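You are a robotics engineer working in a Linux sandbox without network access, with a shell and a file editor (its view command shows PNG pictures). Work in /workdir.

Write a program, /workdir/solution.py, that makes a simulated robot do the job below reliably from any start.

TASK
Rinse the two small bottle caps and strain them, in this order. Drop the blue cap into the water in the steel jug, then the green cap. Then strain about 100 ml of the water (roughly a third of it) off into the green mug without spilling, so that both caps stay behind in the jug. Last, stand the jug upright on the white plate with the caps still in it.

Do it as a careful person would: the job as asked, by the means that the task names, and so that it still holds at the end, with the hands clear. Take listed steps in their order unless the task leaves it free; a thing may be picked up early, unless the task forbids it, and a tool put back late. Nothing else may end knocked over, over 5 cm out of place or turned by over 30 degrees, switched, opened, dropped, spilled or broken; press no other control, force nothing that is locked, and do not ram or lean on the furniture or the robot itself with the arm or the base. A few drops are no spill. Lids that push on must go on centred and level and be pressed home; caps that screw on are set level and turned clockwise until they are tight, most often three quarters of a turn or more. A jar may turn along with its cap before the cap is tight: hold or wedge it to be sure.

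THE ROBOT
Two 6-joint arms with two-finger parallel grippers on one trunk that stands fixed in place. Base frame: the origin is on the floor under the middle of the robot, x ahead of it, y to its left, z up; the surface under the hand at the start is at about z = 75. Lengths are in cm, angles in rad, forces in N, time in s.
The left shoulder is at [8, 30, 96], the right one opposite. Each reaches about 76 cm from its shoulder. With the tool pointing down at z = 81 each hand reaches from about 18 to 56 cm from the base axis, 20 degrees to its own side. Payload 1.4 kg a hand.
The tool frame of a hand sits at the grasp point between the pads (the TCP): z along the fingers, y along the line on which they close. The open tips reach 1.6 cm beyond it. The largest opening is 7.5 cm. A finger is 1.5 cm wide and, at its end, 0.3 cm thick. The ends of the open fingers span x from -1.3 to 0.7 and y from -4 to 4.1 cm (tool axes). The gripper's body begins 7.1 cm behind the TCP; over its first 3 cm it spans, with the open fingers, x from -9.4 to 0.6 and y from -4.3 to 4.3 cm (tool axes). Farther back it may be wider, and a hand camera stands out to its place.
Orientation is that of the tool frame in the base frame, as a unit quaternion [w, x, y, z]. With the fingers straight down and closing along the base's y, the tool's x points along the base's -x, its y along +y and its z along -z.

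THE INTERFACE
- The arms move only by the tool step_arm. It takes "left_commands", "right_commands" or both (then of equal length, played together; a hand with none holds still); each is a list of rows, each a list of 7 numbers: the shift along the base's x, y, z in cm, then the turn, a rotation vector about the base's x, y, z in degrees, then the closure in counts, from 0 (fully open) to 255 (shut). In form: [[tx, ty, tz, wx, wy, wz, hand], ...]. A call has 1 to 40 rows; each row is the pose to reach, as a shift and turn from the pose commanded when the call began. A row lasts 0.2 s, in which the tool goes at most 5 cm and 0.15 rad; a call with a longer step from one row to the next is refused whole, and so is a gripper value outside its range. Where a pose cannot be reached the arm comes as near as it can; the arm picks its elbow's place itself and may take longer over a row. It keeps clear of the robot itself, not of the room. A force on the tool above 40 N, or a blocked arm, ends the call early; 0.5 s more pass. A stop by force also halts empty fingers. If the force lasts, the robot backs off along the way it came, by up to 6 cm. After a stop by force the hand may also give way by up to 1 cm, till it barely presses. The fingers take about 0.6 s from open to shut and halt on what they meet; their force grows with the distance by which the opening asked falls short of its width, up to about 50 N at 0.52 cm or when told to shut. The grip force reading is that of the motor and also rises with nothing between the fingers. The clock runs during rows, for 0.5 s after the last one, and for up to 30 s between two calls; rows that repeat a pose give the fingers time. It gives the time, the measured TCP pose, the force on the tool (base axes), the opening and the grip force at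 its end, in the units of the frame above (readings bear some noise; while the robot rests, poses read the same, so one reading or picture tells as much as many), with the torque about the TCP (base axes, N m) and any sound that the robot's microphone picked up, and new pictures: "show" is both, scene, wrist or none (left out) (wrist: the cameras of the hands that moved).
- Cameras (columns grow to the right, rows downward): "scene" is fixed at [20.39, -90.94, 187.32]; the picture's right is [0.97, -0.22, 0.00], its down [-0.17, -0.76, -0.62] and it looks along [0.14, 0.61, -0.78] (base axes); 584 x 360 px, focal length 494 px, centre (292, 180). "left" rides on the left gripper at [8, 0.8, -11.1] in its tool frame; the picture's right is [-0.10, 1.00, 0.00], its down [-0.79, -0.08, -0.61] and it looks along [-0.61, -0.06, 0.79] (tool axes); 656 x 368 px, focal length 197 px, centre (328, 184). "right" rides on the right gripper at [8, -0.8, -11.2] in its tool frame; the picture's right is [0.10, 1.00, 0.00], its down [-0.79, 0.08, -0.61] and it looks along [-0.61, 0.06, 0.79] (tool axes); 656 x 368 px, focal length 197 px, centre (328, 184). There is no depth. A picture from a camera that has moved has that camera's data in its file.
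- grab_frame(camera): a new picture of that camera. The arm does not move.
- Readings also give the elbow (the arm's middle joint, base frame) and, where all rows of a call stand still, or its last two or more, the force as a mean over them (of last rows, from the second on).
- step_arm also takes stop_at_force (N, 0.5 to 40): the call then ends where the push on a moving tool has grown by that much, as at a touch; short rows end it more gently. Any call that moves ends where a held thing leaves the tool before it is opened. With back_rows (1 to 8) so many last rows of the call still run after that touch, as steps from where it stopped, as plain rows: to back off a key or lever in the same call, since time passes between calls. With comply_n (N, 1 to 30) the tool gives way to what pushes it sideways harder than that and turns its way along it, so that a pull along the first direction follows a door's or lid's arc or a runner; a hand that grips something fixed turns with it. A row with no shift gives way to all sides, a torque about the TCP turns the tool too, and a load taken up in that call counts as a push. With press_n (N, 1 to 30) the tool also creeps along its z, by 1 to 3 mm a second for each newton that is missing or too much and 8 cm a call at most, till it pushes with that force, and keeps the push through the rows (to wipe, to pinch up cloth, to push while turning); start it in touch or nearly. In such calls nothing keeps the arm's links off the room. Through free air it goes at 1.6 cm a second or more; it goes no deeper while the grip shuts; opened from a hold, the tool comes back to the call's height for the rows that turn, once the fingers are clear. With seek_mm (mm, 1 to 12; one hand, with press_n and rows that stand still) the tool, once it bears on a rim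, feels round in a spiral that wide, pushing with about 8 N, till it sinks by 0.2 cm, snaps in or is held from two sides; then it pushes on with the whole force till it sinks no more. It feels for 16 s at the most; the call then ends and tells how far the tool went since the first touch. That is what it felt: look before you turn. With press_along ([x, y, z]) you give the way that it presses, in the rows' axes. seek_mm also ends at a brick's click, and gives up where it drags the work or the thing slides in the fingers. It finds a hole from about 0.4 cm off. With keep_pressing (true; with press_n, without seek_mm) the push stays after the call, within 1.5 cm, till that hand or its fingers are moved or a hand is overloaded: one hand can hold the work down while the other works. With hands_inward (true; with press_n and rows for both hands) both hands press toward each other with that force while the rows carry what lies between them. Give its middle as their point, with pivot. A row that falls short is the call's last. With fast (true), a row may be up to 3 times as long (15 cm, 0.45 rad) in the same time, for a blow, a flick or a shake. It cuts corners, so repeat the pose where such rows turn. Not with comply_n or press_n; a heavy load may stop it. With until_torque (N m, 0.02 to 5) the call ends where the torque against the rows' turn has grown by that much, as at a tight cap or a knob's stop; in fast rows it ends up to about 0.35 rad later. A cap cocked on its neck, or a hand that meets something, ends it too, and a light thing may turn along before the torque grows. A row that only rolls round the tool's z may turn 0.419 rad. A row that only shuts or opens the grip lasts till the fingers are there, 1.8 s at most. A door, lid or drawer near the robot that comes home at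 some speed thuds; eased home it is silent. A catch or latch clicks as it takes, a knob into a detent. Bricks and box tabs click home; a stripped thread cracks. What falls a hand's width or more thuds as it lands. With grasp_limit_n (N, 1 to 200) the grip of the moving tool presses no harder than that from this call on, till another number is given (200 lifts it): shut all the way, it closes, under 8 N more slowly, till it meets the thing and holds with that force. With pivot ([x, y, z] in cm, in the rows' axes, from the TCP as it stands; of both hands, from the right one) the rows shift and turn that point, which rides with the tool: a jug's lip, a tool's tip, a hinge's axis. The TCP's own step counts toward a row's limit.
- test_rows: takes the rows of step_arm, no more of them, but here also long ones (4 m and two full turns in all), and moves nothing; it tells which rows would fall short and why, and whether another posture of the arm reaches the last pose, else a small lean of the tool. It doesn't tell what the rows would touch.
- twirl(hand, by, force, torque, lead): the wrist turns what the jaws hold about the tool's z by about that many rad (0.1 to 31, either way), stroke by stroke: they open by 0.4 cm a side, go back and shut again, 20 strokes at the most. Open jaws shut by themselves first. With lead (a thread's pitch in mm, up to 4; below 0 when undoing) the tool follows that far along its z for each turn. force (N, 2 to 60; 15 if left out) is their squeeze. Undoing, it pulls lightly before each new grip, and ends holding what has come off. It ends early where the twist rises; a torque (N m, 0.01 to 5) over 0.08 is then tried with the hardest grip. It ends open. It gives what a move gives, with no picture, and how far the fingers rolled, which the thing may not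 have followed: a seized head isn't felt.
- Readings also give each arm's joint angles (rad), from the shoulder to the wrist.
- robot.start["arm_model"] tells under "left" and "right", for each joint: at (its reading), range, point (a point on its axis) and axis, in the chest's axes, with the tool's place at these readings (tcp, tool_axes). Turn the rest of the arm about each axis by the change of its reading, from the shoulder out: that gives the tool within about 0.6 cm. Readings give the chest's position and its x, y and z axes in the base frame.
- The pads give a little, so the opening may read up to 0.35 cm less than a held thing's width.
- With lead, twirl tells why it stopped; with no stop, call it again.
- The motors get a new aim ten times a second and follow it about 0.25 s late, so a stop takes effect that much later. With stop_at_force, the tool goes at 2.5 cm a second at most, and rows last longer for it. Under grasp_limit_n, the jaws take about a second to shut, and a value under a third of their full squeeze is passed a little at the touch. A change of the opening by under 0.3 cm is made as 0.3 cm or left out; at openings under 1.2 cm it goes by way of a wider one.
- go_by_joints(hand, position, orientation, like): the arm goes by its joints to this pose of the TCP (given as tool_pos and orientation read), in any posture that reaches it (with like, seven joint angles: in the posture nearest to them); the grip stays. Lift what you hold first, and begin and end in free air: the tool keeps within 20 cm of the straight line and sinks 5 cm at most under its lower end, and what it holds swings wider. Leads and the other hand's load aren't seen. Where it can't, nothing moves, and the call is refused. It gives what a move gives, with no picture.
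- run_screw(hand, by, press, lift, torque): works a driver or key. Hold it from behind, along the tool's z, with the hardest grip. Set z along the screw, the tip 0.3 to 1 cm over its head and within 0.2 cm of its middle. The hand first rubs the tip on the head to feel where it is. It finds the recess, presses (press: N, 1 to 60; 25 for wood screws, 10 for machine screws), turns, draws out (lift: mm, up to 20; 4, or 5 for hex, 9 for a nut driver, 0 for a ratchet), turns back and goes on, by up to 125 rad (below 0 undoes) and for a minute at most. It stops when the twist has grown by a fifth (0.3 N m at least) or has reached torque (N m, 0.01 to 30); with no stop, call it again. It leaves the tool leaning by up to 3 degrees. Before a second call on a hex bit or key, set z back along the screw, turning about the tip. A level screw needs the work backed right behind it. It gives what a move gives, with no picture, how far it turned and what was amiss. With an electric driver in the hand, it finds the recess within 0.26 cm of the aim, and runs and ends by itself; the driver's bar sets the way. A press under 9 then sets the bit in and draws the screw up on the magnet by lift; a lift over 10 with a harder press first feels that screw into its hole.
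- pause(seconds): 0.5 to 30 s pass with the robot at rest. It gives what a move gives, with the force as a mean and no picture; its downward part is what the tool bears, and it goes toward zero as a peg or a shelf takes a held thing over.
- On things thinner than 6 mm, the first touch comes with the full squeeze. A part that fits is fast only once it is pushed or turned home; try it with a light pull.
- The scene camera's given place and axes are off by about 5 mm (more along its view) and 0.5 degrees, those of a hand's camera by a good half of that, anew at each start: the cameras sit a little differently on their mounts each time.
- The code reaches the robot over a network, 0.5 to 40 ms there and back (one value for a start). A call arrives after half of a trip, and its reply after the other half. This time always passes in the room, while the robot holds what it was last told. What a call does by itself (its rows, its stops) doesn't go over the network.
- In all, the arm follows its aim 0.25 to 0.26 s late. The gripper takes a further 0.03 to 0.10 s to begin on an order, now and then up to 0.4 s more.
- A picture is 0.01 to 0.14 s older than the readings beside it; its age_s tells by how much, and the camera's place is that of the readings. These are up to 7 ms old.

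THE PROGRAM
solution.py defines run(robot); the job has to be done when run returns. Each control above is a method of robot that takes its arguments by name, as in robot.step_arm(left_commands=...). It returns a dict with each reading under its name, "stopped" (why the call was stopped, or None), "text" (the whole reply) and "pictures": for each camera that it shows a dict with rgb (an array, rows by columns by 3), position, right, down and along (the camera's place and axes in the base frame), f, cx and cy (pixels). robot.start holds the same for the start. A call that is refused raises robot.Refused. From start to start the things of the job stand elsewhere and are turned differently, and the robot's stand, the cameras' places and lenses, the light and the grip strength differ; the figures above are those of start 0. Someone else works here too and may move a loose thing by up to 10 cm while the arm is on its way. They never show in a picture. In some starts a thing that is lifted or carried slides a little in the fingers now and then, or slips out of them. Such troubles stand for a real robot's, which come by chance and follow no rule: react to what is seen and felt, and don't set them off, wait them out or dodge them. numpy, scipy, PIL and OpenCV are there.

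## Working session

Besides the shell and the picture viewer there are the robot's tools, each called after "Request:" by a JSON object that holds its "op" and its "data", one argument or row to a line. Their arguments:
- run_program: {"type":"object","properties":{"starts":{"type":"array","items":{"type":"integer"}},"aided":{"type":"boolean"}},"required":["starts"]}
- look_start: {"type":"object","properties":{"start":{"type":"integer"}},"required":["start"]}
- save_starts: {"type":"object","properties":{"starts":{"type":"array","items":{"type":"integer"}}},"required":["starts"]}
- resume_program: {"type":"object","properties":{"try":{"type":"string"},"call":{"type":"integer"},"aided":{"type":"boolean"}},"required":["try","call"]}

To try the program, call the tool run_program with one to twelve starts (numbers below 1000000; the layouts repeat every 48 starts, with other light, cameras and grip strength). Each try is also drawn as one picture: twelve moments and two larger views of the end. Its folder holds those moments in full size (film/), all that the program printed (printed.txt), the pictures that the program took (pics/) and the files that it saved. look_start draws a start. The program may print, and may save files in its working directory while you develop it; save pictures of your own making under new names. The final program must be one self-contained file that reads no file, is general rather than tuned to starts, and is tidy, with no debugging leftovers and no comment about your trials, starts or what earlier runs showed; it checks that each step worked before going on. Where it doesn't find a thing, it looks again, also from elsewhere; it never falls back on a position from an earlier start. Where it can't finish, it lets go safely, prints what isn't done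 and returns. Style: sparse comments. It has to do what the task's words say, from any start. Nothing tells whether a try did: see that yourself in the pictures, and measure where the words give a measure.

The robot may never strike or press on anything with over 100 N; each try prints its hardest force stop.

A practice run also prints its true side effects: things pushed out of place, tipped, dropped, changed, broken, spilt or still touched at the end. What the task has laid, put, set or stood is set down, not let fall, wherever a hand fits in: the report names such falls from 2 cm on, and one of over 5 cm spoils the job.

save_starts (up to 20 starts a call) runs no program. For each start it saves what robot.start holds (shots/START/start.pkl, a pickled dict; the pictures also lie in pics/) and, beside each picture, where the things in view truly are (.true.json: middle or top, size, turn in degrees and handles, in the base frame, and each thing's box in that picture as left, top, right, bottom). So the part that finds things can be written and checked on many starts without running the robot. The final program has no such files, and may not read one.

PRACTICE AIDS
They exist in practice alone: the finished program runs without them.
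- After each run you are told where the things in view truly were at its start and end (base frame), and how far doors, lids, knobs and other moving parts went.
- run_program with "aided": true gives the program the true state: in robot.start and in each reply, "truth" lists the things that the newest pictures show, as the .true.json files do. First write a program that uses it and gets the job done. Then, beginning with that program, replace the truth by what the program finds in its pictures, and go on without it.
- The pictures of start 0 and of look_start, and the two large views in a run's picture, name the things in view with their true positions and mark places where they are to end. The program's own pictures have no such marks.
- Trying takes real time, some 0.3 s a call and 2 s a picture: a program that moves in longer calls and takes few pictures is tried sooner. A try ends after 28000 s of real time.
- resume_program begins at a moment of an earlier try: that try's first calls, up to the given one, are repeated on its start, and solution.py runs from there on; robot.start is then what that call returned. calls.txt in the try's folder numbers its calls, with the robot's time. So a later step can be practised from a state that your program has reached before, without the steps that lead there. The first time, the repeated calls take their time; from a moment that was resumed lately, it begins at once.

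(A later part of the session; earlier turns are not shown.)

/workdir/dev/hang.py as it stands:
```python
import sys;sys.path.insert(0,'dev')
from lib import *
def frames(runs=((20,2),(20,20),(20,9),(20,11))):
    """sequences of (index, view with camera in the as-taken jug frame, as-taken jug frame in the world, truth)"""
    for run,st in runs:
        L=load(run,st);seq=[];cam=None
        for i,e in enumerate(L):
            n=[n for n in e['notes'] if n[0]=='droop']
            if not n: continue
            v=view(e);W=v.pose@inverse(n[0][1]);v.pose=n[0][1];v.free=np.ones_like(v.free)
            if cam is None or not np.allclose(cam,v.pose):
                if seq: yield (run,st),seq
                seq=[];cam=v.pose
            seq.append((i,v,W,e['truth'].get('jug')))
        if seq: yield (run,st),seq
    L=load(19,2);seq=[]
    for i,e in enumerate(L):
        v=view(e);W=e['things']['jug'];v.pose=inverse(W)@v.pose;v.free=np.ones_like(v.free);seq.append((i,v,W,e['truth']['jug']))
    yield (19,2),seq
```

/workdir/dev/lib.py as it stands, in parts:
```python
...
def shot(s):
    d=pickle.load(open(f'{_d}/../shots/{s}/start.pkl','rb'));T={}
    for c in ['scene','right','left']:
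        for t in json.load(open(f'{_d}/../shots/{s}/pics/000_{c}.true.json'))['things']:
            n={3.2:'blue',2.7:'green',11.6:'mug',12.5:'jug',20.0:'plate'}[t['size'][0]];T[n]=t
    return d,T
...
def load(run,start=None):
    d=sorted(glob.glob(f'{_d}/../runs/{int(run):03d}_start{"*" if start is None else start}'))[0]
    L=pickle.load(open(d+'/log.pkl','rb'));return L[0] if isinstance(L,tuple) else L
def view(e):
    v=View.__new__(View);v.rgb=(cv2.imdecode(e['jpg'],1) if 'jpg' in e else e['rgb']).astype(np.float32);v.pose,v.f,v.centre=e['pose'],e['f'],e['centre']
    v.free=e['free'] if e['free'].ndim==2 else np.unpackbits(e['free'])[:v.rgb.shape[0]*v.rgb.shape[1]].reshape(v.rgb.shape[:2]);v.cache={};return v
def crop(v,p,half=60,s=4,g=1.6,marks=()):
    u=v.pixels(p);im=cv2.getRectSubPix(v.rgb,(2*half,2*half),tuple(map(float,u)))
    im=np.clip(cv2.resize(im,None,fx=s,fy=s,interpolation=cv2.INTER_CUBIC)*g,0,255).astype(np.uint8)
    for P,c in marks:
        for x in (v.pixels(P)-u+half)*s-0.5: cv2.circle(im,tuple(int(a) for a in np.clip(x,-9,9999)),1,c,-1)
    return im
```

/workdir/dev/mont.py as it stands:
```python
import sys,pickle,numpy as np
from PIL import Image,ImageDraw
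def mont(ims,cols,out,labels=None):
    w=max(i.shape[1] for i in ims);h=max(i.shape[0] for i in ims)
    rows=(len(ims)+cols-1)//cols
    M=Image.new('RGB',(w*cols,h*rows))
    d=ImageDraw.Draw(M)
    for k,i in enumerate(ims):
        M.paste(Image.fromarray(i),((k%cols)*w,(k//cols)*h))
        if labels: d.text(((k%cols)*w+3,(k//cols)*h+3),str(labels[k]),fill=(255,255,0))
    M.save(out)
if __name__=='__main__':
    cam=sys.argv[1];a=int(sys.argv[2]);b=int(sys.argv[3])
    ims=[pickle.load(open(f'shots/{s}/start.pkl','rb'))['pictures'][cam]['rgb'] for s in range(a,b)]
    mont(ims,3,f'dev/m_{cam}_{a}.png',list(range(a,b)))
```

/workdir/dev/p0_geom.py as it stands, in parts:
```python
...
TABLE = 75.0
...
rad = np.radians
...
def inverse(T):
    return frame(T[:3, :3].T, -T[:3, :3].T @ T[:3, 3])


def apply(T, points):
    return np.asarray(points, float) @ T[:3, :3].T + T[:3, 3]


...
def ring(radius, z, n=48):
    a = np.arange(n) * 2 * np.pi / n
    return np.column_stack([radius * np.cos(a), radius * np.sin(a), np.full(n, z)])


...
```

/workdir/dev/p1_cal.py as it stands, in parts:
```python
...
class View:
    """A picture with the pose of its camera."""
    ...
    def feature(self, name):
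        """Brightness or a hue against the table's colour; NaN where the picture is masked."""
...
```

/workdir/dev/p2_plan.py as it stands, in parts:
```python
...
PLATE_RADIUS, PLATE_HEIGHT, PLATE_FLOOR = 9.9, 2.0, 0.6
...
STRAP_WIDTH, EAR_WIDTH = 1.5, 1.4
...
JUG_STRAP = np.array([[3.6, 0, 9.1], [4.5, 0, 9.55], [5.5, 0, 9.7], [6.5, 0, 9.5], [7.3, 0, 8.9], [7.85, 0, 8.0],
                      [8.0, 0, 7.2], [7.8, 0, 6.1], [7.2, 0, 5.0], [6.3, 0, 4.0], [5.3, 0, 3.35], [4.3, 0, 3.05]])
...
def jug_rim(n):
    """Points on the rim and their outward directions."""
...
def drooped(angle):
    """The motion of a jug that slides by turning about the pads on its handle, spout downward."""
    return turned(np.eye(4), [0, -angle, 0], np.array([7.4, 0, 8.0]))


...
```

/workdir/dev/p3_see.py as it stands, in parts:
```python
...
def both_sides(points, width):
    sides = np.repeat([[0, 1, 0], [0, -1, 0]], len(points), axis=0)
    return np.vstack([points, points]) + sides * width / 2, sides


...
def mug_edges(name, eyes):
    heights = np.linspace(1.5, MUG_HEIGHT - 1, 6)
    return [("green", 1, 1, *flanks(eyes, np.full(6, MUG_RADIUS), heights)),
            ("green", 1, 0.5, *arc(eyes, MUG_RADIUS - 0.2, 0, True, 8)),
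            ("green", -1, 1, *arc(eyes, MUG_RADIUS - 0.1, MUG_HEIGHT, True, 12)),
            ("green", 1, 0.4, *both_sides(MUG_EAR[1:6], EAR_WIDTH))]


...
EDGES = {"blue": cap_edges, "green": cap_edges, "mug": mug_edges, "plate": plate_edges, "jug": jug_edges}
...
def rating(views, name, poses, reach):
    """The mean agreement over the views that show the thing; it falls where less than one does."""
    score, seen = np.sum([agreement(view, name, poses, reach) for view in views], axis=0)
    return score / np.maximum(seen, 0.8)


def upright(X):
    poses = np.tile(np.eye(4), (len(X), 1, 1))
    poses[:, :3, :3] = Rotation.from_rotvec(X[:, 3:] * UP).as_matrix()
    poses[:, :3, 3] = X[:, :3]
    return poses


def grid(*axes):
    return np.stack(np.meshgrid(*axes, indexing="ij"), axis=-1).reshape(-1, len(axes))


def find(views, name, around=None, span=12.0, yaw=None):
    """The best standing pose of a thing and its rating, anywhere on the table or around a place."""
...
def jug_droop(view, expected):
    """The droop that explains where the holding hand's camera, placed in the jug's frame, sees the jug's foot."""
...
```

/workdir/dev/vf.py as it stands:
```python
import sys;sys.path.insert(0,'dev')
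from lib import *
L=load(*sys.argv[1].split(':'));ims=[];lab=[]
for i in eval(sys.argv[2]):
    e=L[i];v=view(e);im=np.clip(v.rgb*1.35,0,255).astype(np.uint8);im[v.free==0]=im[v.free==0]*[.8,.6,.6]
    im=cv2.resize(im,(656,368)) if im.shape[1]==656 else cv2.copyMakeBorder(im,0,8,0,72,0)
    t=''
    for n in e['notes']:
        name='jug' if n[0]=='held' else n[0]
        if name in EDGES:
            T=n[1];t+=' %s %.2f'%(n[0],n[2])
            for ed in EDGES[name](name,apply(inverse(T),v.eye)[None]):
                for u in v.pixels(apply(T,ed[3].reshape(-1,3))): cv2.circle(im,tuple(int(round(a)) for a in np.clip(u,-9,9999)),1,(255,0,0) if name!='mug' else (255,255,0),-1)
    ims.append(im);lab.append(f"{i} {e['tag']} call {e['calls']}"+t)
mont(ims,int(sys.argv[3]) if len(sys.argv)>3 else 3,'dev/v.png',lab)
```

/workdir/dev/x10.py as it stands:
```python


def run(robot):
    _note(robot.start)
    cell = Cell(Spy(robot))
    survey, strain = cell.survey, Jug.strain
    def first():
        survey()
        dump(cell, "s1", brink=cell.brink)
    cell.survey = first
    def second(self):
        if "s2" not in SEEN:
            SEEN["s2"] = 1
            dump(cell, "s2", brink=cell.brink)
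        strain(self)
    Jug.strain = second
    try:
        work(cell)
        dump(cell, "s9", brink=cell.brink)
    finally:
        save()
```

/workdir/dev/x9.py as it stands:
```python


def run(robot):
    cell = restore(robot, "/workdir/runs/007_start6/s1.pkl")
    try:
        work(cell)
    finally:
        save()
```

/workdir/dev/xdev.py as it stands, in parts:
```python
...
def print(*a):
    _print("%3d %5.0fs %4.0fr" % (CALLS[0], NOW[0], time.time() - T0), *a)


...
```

View /workdir/dev/v.png

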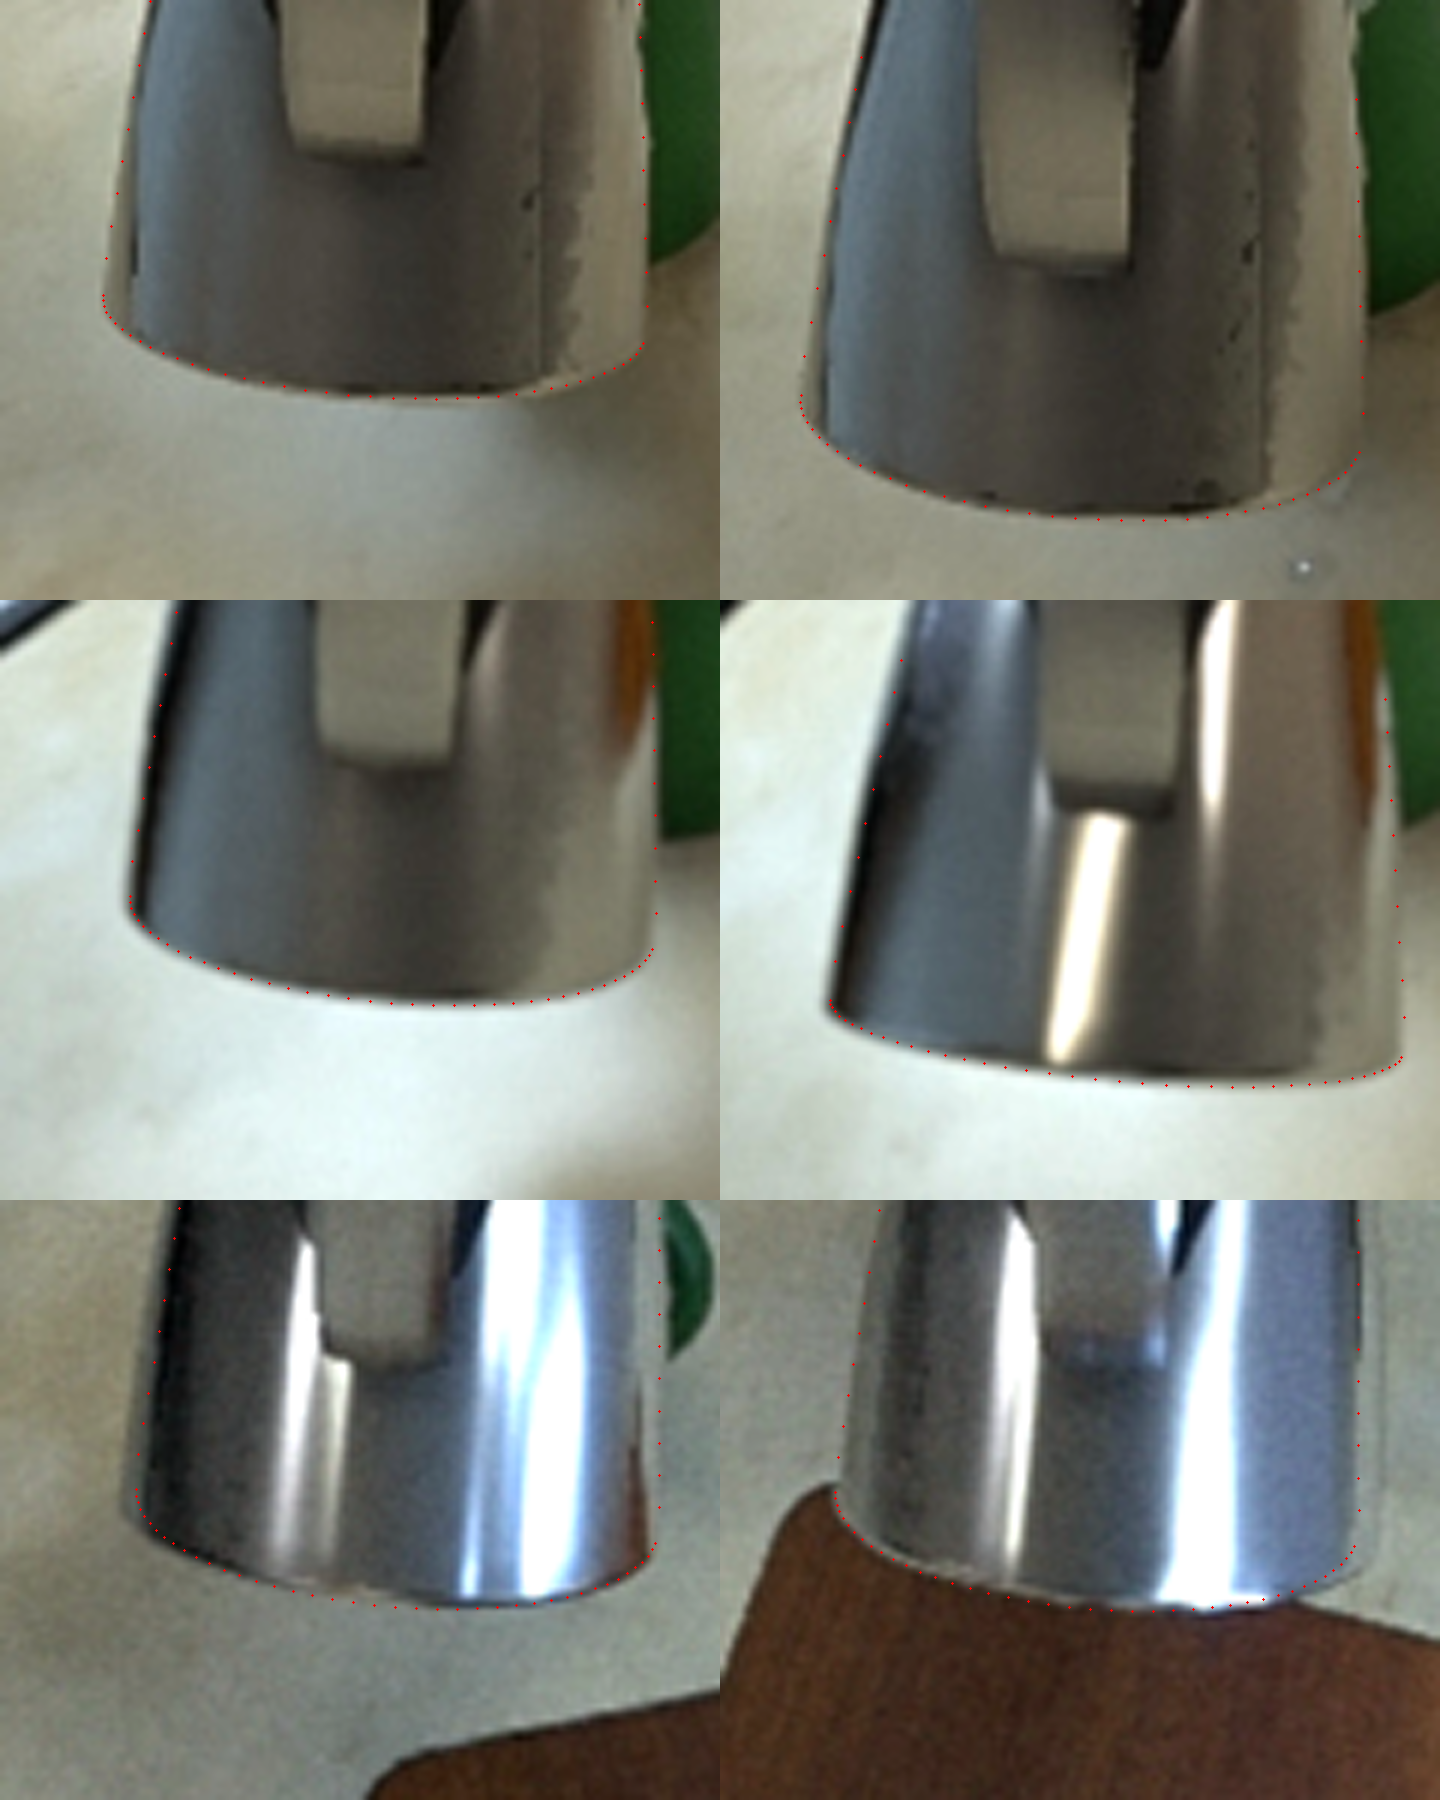

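```bash
cd /workdir; cat > dev/t64.py <<'E'
from hang import *
for key,seq in frames():
    first=None;droop=0;out=[]
    for i,v,W,t in seq[1:]:
        seen=jug_droop(v,(first or 0)+droop)
        if first is None: first=seen
        elif seen is not None and abs(seen-first-droop)>rad(1.2): droop=seen-first
        J=W@drooped(droop)
        out.append('%s/%+.1f'%('--' if seen is None else '%.1f'%np.degrees(seen-first),np.degrees(np.arccos(J[2,2]))-t['tilt']))
    print(key,'first %.1f'%np.degrees(first),*out)
E
python3 dev/t64.py; python3 dev/vf.py 20:2 "[20,163]"
```

```text
(20, 2) first -0.9 0.0/-0.1 0.1/-0.1 0.1/-0.6 0.3/+0.5 0.3/+0.6 0.3/+0.6 0.1/-0.2 0.1/-0.2 0.0/+0.2 0.0/+0.4 0.2/+0.1 0.3/-0.7 0.2/+0.3 0.3/+0.2 0.3/-0.4 0.3/-0.4 0.1/+0.6
(20, 2) first -0.5 0.0/+0.5 -0.1/+0.5 -0.0/-0.5 -0.0/-0.5 -0.0/-0.5 -0.2/+0.2 -0.2/+0.4 -0.2/+0.5 -0.2/-0.0 -0.1/-0.1 -0.0/-0.0 -0.0/+0.1 -0.0/+0.1 -0.0/+0.1 -0.1/+0.5 -0.1/+0.6
(20, 2) first 13.8 0.0/-1.7 -0.0/-1.7 0.0/+2.4 0.0/+1.6 0.1/+1.6 -0.4/-1.5 -0.6/-0.8 -0.7/-0.8 -0.7/-1.3 0.2/-0.4 0.1/+2.5 0.2/+2.4 0.2/+2.6 0.2/+2.1 0.1/+1.9 0.2/+2.5
(20, 2) first -0.3 0.0/-0.2 -0.1/-0.2 0.1/-0.4 0.0/-0.5 -0.0/-0.5 -0.2/+0.4 -0.2/-0.4 -0.2/+0.0 -0.2/+0.4 -0.0/-0.0 2.3/+0.4 2.2/+0.4 2.3/+0.3 2.4/-0.1 2.4/-0.6 2.1/+0.2
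(20, 2) first -1.2 0.0/+0.1 0.0/+0.1 -0.1/-0.1 -0.2/+0.2 -0.2/+0.2 -0.1/+0.2 -0.1/+0.2 -0.1/+0.4 -0.1/+0.1 0.2/-0.4
(20, 2) first 0.7 0.0/-0.7 0.1/-0.7 -0.0/+0.7 0.1/-0.8 0.6/-0.6
(20, 20) first 0.7 0.0/-0.6 0.0/-0.6 -0.0/+0.0 0.1/-0.0 0.1/+0.5 0.2/+0.5 0.1/-0.5 0.1/-0.1 0.1/-0.3 0.1/+0.3 0.1/+0.1 0.1/+0.5 0.2/+0.5 0.2/+0.5 -0.0/-0.1 0.0/-0.1 0.7/+0.5
(20, 20) first 0.5 0.0/-0.3 0.0/-0.3 3.5/+0.8 3.5/-0.8 3.5/-0.8 3.1/+0.3 3.1/+0.1 3.0/+0.9 3.0/+0.7 3.1/+0.6 3.5/-0.6 3.5/-0.6 3.5/-0.6 3.7/-0.3 3.8/-0.9 3.2/+0.2
(20, 20) first 0.6 0.0/+0.4 0.0/+0.4 4.2/+0.3 4.4/+0.3 4.4/+0.3 4.1/+0.3 4.0/-0.2 4.0/-0.0 3.9/+0.1 4.1/+0.3 4.4/-0.2 4.3/-0.2 4.3/-0.2 4.8/+0.4 4.8/+0.4 4.6/+0.3
(20, 20) first 0.9 0.0/+0.4 0.0/+0.4 -0.1/+0.3 -0.1/+0.3 -0.1/+0.3 -0.7/+0.2 -0.7/-0.1 -0.7/+0.3 -0.7/+0.2 -0.8/+0.3 -0.1/+0.2 -0.1/+0.2 -0.1/+0.2 -0.3/+0.2 -0.3/+0.2 -0.4/-0.4
(20, 20) first -0.9 0.0/-0.2 -0.1/-0.2 0.7/-0.3 4.7/-0.2 4.8/-0.7 5.3/+0.2
(20, 9) first -1.7 0.0/-0.8 -0.1/-0.8 -0.1/-0.0 -0.1/+0.7 -0.1/-0.2 -0.0/+0.1 -0.0/+0.1 -0.1/+0.2 -0.1/+0.1 -0.0/+0.1 0.0/-0.0 -0.1/-0.2 -0.1/+0.0 -0.0/+0.0 0.1/-0.1 0.1/+0.3 0.1/+0.3 0.1/+0.3 -0.0/-0.1 0.4/+0.2 0.5/-0.3 0.1/+0.4 0.1/+0.1 0.1/+0.1 0.1/-0.2 0.3/-0.1 0.2/-0.1 0.2/+0.8 0.7/+0.1
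(20, 11) first -1.1 0.0/-0.5 -0.0/-0.5 -0.0/-1.0 0.5/-0.8 0.5/-0.8 0.5/-0.8 -0.1/-0.2 -0.0/-0.9 -0.0/-0.4 -0.0/-0.6 -0.0/-0.6 0.4/-0.9 0.8/-0.6 0.8/-0.6 0.2/-0.7 0.2/-0.5 0.1/-0.6 0.1/-1.0 -0.1/-0.9 1.3/+0.2 1.1/+0.1 0.3/+1.0 0.1/-0.6 0.1/+0.6 0.1/+0.9 0.1/+0.4 0.8/-0.0
(19, 2) first -1.6 0.0/-0.5 1.9/-0.2 1.9/-0.9 6.4/-0.6 7.7/-1.4 11.9/-0.7 11.9/-0.9 11.9/-0.3 11.8/-0.2 12.0/-1.1 11.9/-0.1 12.0/-0.2 18.7/+0.1 18.9/-0.2 18.8/+0.9
```

View /workdir/dev/v.png

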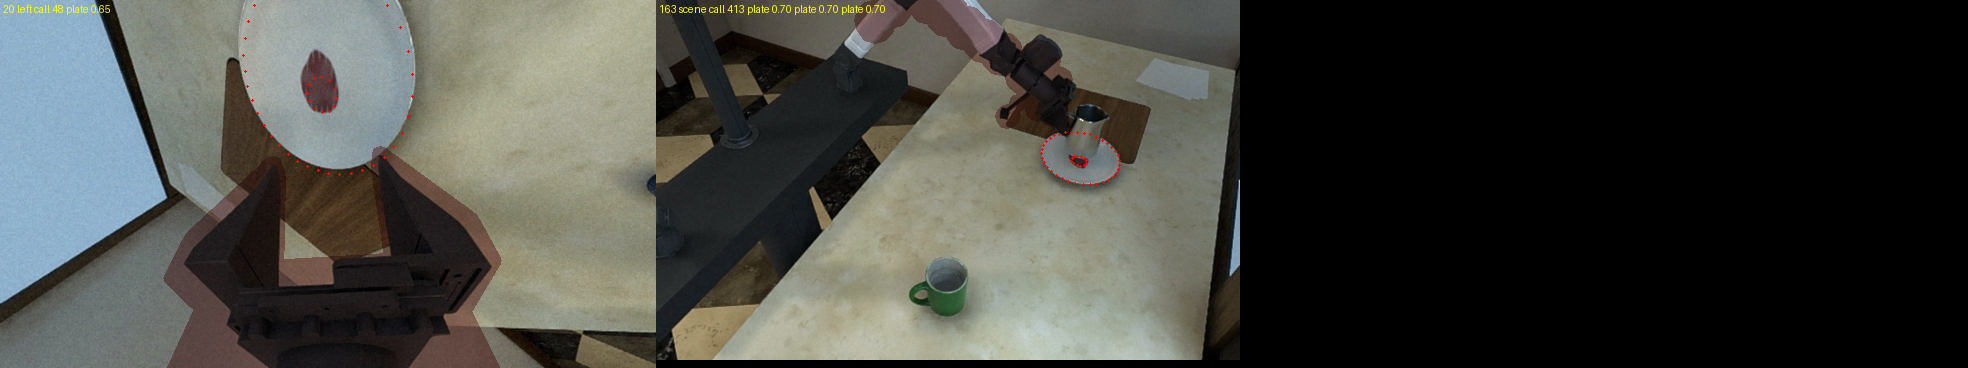

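```bash
cd /workdir; cat > dev/t65.py <<'E'
import sys;sys.path.insert(0,'dev')
import lib
from lib import *
def alt(r,k,w):
    return lambda name,eyes:[("pink", 1, w, ring(r, PLATE_FLOOR, 12), ring(k, 0, 12)),("light", (0.25,), 1, ring(PLATE_RADIUS, PLATE_HEIGHT, 36), ring(1, 0, 36))]
opts=[alt(1.9,1,1),alt(2.3,3,1),alt(2.4,2.5,.6)]
for run,st in((20,2),(20,9),(20,11),(20,20),(14,2),(14,9),(14,11),(14,20)):
    L=load(run,st)
    for i,e in enumerate(L):
        if i!=20 and i!=21: continue
        v=view(e);t=np.array(e['truth']['plate']['centre'][:2]);out=[]
        for o in opts:
            EDGES['plate']=o;T,s=find([v],'plate',e['things']['plate'][:3,3]);out.append('%s %.2f'%(T[:2,3]-t,s))
        print(run,st,i,e['tag'],*out,sep=' | ')
for s in range(0,36,2):
    d,T=shot(s);v=View(d['pictures']['scene']);out=[]
    for o in opts:
        EDGES['plate']=o;P,sc=find([v],'plate');out.append('%s %.2f'%(P[:2,3]-T['plate']['centre'][:2],sc))
    print(s,*out,sep=' | ')
E
python3 dev/t65.py
```

```text
20 | 2 | 20 | left | [1.18 1.11] 0.65 | [1.77 0.3 ] 0.93 | [1.8  0.27] 0.94
20 | 2 | 21 | scene | [1.82 0.16] 0.84 | [1.65 0.17] 0.95 | [1.69 0.17] 0.96
20 | 9 | 20 | left | [-1.29  0.35] 0.55 | [-1.1   0.55] 0.84 | [-1.1   0.55] 0.82
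20 | 9 | 21 | scene | [-1.04  0.28] 0.76 | [-1.2   0.38] 0.94 | [-1.2   0.38] 0.95
20 | 11 | 20 | left | [-1.18 -0.82] 0.55 | [-0.03 -0.72] 0.80 | [ 0.07 -0.72] 0.74
20 | 11 | 21 | scene | [-0.23 -0.72] 0.75 | [-0.14 -0.62] 0.94 | [-0.18 -0.62] 0.95
20 | 20 | 20 | left | [-0.46 -1.5 ] 0.55 | [-0.13 -1.05] 0.87 | [-0.13 -1.03] 0.80
20 | 20 | 21 | scene | [ 0.58 -0.86] 0.73 | [-0.19 -0.98] 0.92 | [-0.17 -1.  ] 0.88
14 | 2 | 20 | right | [-11.09 -12.72] 0.00 | [-11.09 -12.72] 0.00 | [-11.09 -12.72] 0.00
14 | 2 | 21 | left | [1.29 1.19] 0.71 | [1.79 0.41] 0.94 | [1.82 0.41] 0.92
14 | 9 | 20 | left | [-0.85  0.63] 0.55 | [-1.06  0.55] 0.84 | [-1.04  0.55] 0.82
14 | 9 | 21 | scene | [-0.99  0.41] 0.76 | [-1.12  0.44] 0.94 | [-1.12  0.43] 0.95
14 | 11 | 20 | right | [-0.78 -3.95] 0.11 | [-0.78 -3.95] 0.11 | [-0.78 -3.95] 0.14
14 | 11 | 21 | left | [-0.31 -0.36] 0.45 | [-0.03 -0.7 ] 0.80 | [-0.03 -0.67] 0.74
14 | 20 | 20 | left | [-1.36 -1.08] 0.53 | [-0.11 -1.08] 0.87 | [-0.11 -1.08] 0.80
14 | 20 | 21 | scene | [ 0.62 -0.72] 0.72 | [-0.16 -1.05] 0.92 | [-0.13 -1.02] 0.88
0 | [ 0.63 -0.09] 0.72 | [ 0.65 -0.23] 0.81 | [ 0.57 -0.28] 0.76
2 | [-0.37 -0.12] 0.83 | [-0.53 -0.08] 0.95 | [-0.49 -0.08] 0.96
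4 | [0.42 0.3 ] 0.68 | [0.2  0.36] 0.89 | [0.21 0.36] 0.89
6 | [-0.38  0.23] 0.77 | [-0.45  0.21] 0.91 | [-0.43  0.23] 0.91
8 | [0.67 1.21] 0.75 | [0.47 1.36] 0.83 | [0.47 1.36] 0.82
10 | [-0.53  0.49] 0.81 | [-0.53  0.58] 0.94 | [-0.5   0.58] 0.95
12 | [-0.41  0.31] 0.72 | [-0.3   0.34] 0.88 | [-0.33  0.28] 0.88
14 | [-0.37  1.11] 0.83 | [-0.58  1.  ] 0.92 | [-0.58  1.02] 0.93
16 | [-0.22  0.36] 0.78 | [-0.27  0.47] 0.94 | [-0.32  0.47] 0.95
18 | [0.16 0.01] 0.82 | [ 0.17 -0.05] 0.94 | [ 0.14 -0.02] 0.95
20 | [0.76 0.48] 0.71 | [0.83 0.55] 0.90 | [0.81 0.55] 0.90
22 | [-0.34  1.  ] 0.75 | [-0.28  0.72] 0.84 | [-0.27  0.79] 0.83
24 | [-0.33  0.48] 0.79 | [-0.21  0.57] 0.93 | [-0.21  0.57] 0.94
26 | [ 0.16 -0.78] 0.70 | [ 0.05 -0.9 ] 0.89 | [ 0.05 -0.9 ] 0.89
28 | [-0.24 -1.93] 0.44 | [  2.34 -59.18] 0.51 | [-0.24 -1.91] 0.55
30 | [-0.35 -0.83] 0.71 | [-0.35 -0.94] 0.84 | [-0.37 -0.94] 0.83
32 | [-0.4   0.35] 0.64 | [-0.13  0.18] 0.87 | [-0.12  0.17] 0.87
34 | [0.52 0.67] 0.81 | [0.63 0.7 ] 0.94 | [0.64 0.7 ] 0.95
```

```bash
cd /workdir; cat > dev/t66.py <<'E'
import sys;sys.path.insert(0,'dev')
from lib import *
ims=[];lab=[]
for run,st,i in eval(sys.argv[1]):
    e=load(run,st)[i];v=view(e);n=[n for n in e['notes'] if n[0]=='jug'][0];T=n[1]
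    ims.append(crop(v,apply(T,[1,0,9]),80,3,1.3,[(apply(T,jug_rim(40)[0]),(255,0,0)),(apply(T,both_sides(JUG_STRAP[1:8], STRAP_WIDTH)[0]),(255,255,0))]));lab.append('%d:%d'%(st,i))
mont(ims,3,'dev/v.png',lab)
E
python3 dev/t66.py "[(20,2,18),(20,20,18),(20,2,36)]"; grep -h "find.* jug" runs/020_*/printed.txt | awk '{print $NF}' | tr -d ']' | tr '\n' ' '
```

```text
0.97  -0.25 -0.25 -0.25 0.03 -0.41  1.12 0.46 -9.09  -1.09   -1.75 -1.12 -0.46 0.46 -0.16 -0.12 -0.21 -1.71 -9.29 -0.63 -0.84 -1.25 -1.71 -0.49 0.18 -0.46 -0.12 -1.95 0.88 1.29 1.29 0.29 0.75 0.75  0.78 
```

View /workdir/dev/v.png

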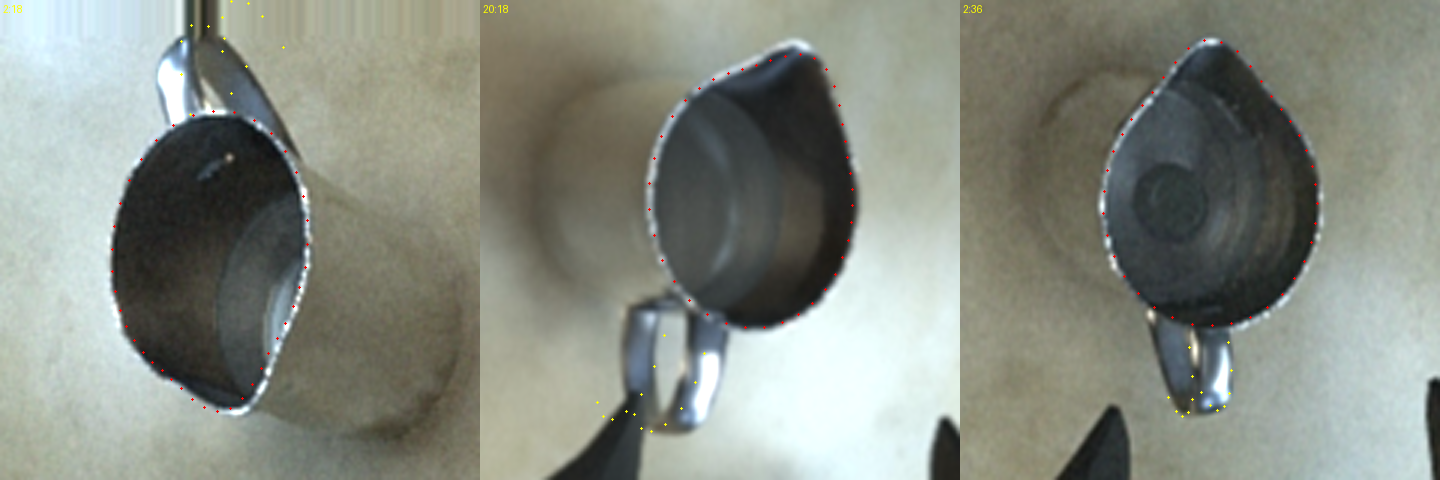

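```bash
cd /workdir; cat > dev/t67.py <<'E'
import sys;sys.path.insert(0,'dev')
from lib import *
for run,st,i in [(20,2,18),(20,20,18),(20,2,36),(20,2,75),(20,20,154)]:
    e=load(run,st)[i];v=view(e);T=[n for n in e['notes'] if n[0]=='jug'][0][1];y=rad(e['truth']['jug']['yaw'])
    for reach in(.48,.29,.2):
        out=[]
        for d in range(-15,16,3):
            X=grid(T[0,3]+np.arange(-.3,.31,.05),T[1,3]+np.arange(-.3,.31,.05),[TABLE],[y+rad(d)])
            out.append(rating([v],'jug',upright(X),reach).max())
        print(st,i,reach,np.array(out))
E
python3 dev/t67.py
```

```text
2 18 0.48 [0.92 0.93 0.95 0.93 0.94 0.93 0.91 0.87 0.87 0.84 0.79]
2 18 0.29 [0.85 0.91 0.9  0.89 0.88 0.89 0.87 0.84 0.82 0.79 0.69]
2 18 0.2 [0.77 0.83 0.89 0.86 0.87 0.86 0.84 0.79 0.75 0.69 0.66]
20 18 0.48 [0.94 0.95 0.96 0.95 0.93 0.93 0.91 0.9  0.88 0.83 0.8 ]
20 18 0.29 [0.91 0.94 0.96 0.93 0.93 0.93 0.89 0.86 0.83 0.81 0.74]
20 18 0.2 [0.85 0.89 0.92 0.89 0.91 0.91 0.87 0.83 0.78 0.72 0.68]
2 36 0.48 [0.81 0.86 0.87 0.85 0.86 0.88 0.87 0.82 0.81 0.79 0.74]
2 36 0.29 [0.77 0.82 0.83 0.79 0.84 0.88 0.84 0.8  0.78 0.76 0.71]
2 36 0.2 [0.72 0.75 0.79 0.77 0.82 0.87 0.81 0.77 0.73 0.68 0.64]
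2 75 0.48 [0.79 0.85 0.9  0.89 0.91 0.91 0.89 0.85 0.84 0.83 0.83]
2 75 0.29 [0.76 0.84 0.89 0.9  0.91 0.91 0.9  0.83 0.84 0.84 0.79]
2 75 0.2 [0.68 0.76 0.82 0.85 0.89 0.91 0.85 0.82 0.82 0.78 0.73]
20 154 0.48 [0.8  0.82 0.8  0.83 0.84 0.84 0.83 0.79 0.81 0.79 0.81]
20 154 0.29 [0.72 0.78 0.76 0.78 0.83 0.81 0.78 0.78 0.76 0.76 0.75]
20 154 0.2 [0.69 0.71 0.71 0.75 0.8  0.79 0.75 0.75 0.73 0.71 0.69]
```

```bash
cd /workdir; cat > dev/t68.py <<'E'
import sys;sys.path.insert(0,'dev')
from lib import *
ims=[];lab=[]
for run,st,i in eval(sys.argv[1]):
    e=load(run,st)[i];v=view(e);n=[n for n in e['notes'] if n[0]=='mug'][0];T=n[1]
    eye=apply(inverse(T),v.eye)[None]
    marks=[(apply(T,np.reshape(E[3],(-1,3))),(255,0,0)) for E in mug_edges('mug',eye)]
    ims.append(crop(v,apply(T,[0,0,6]),90,2.5,1.3,marks));lab.append('%d:%d %.2f'%(st,i,n[2]))
    g=np.nan_to_num(v.feature('green'),nan=.3);v.rgb=np.dstack([g*255]*3).astype(np.float32)
    ims.append(crop(v,apply(T,[0,0,6]),90,2.5,1,marks));lab.append('')
mont(ims,4,'dev/v.png',lab)
E
python3 dev/t68.py "[(20,20,87),(20,20,19),(20,2,65),(20,20,115)]"
```

```text
(no output)
```

View /workdir/dev/v.png

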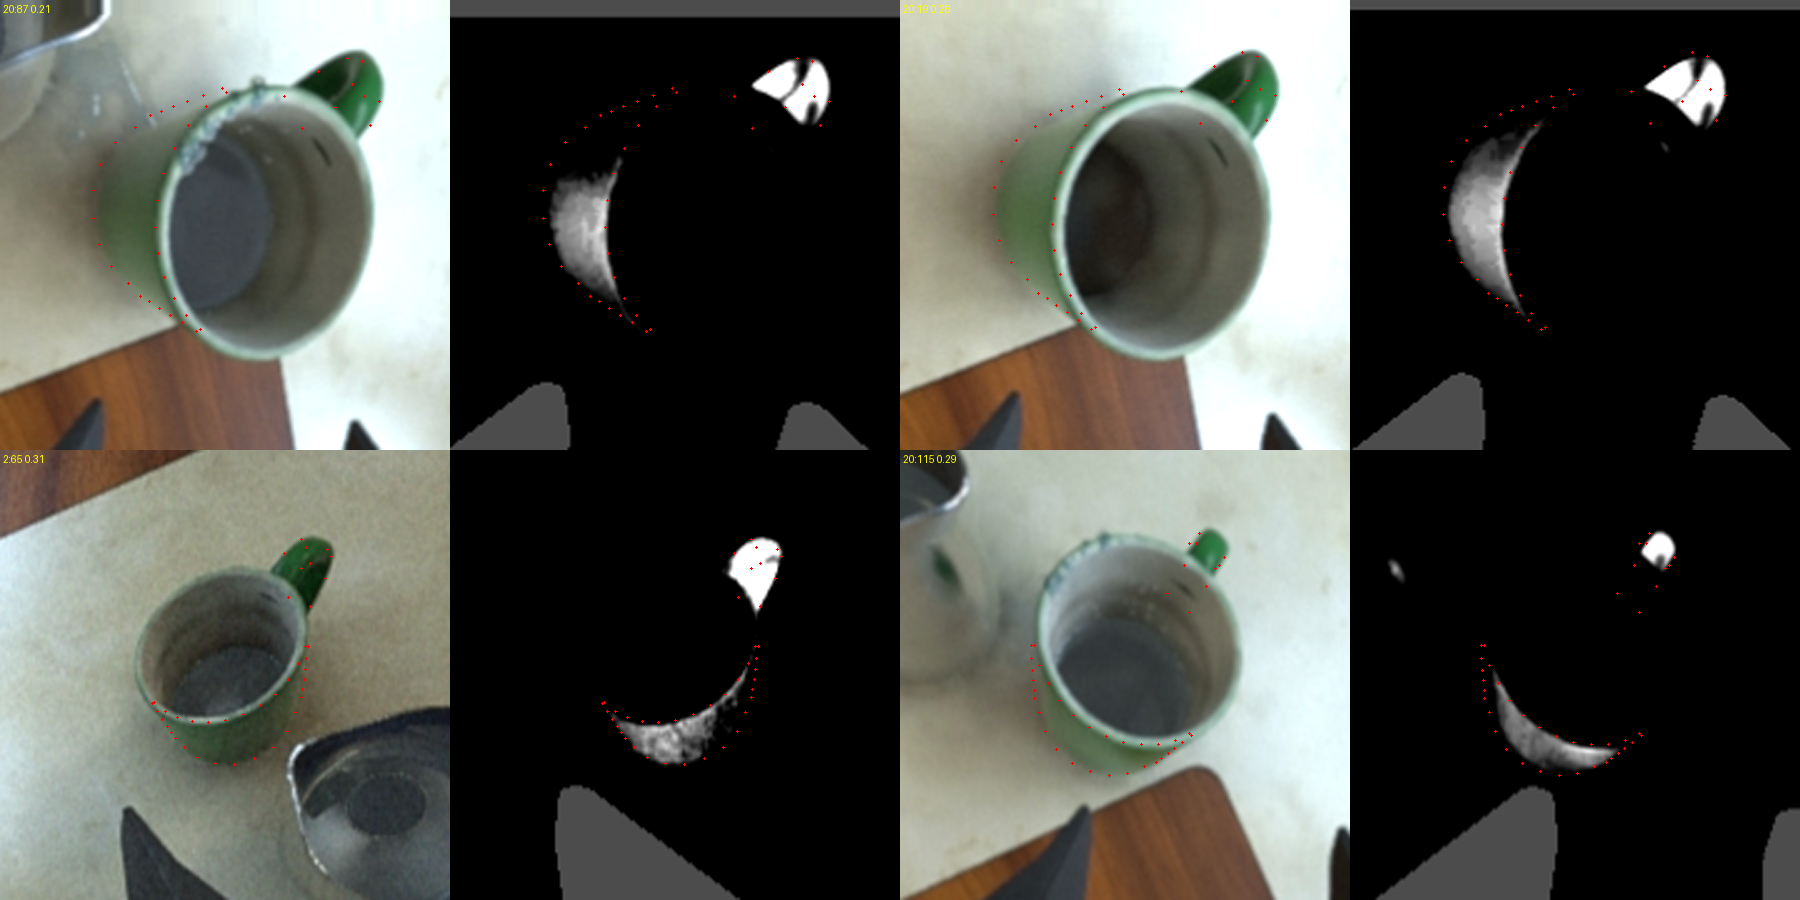

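```bash
cd /workdir; ls; ls dev; wc -l dev/p[0-9]_*.py dev/xdev.py dev/x10.py dev/x9.py; cat dev/mk.sh
```

```text
dev
pics
runs
shots
solution.py
start0
camerr.py
crop.png
crop.py
fake.py
hang.py
kin.py
lib.py
m_right_0.png
m_scene_0.png
m_scene_12.png
mk.sh
mont.py
old
ortho.py
p0_geom.py
p1_cal.py
p2_plan.py
p3_see.py
p4_arm.py
p5_cell.py
p6_caps.py
p7_jug.py
p8_run.py
plan_test.py
reg0.py
shots23.pkl
shots6.pkl
t1.py
t10.py
t11.py
t12.py
t13.py
t14.py
t15.py
t16.py
t16b.py
t17.py
t18.py
t19.py
t2.py
t20.py
t21.py
t22.py
t23.py
t24.py
t25.py
t26.py
t27.py
t28.py
t29.py
t3.py
t30.py
t31.py
t32.py
t33.py
t34.py
t35.py
t36.py
t37.py
t38.py
t39.py
t4.py
t40.py
t41.py
t42.py
t43.py
t44.py
t45.py
t46.py
t47.py
t48.py
t49.py
t5.py
t50.py
t51.py
t52.py
t53.py
t54.py
t55.py
t56.py
t57.py
t58.py
t59.py
t6.py
t60.py
t61.py
t62.py
t63.py
t64.py
t65.py
t66.py
t67.py
t68.py
t7.py
t8.py
t9.py
tab.py
truepose.py
v.png
v.py
vf.py
views.pkl
x1.py
x10.py
x11.py
x12.py
x2.py
x3.py
x4.py
x5.py
x6.py
x7.py
x8.py
x9.py
xbase.py
xcell.py
xdev.py
z.png
  181 dev/p0_geom.py
  271 dev/p1_cal.py
  139 dev/p2_plan.py
  199 dev/p3_see.py
  223 dev/p4_arm.py
  150 dev/p5_cell.py
  134 dev/p6_caps.py
  380 dev/p7_jug.py
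   39 dev/p8_run.py
  300 dev/xdev.py
   21 dev/x10.py
    8 dev/x9.py
 2045 total
#!/bin/sh
cd /workdir; cat dev/p[0-9]_*.py dev/xdev.py "$@" > solution.py; python3 -c "import ast;ast.parse(open('solution.py').read())"
```

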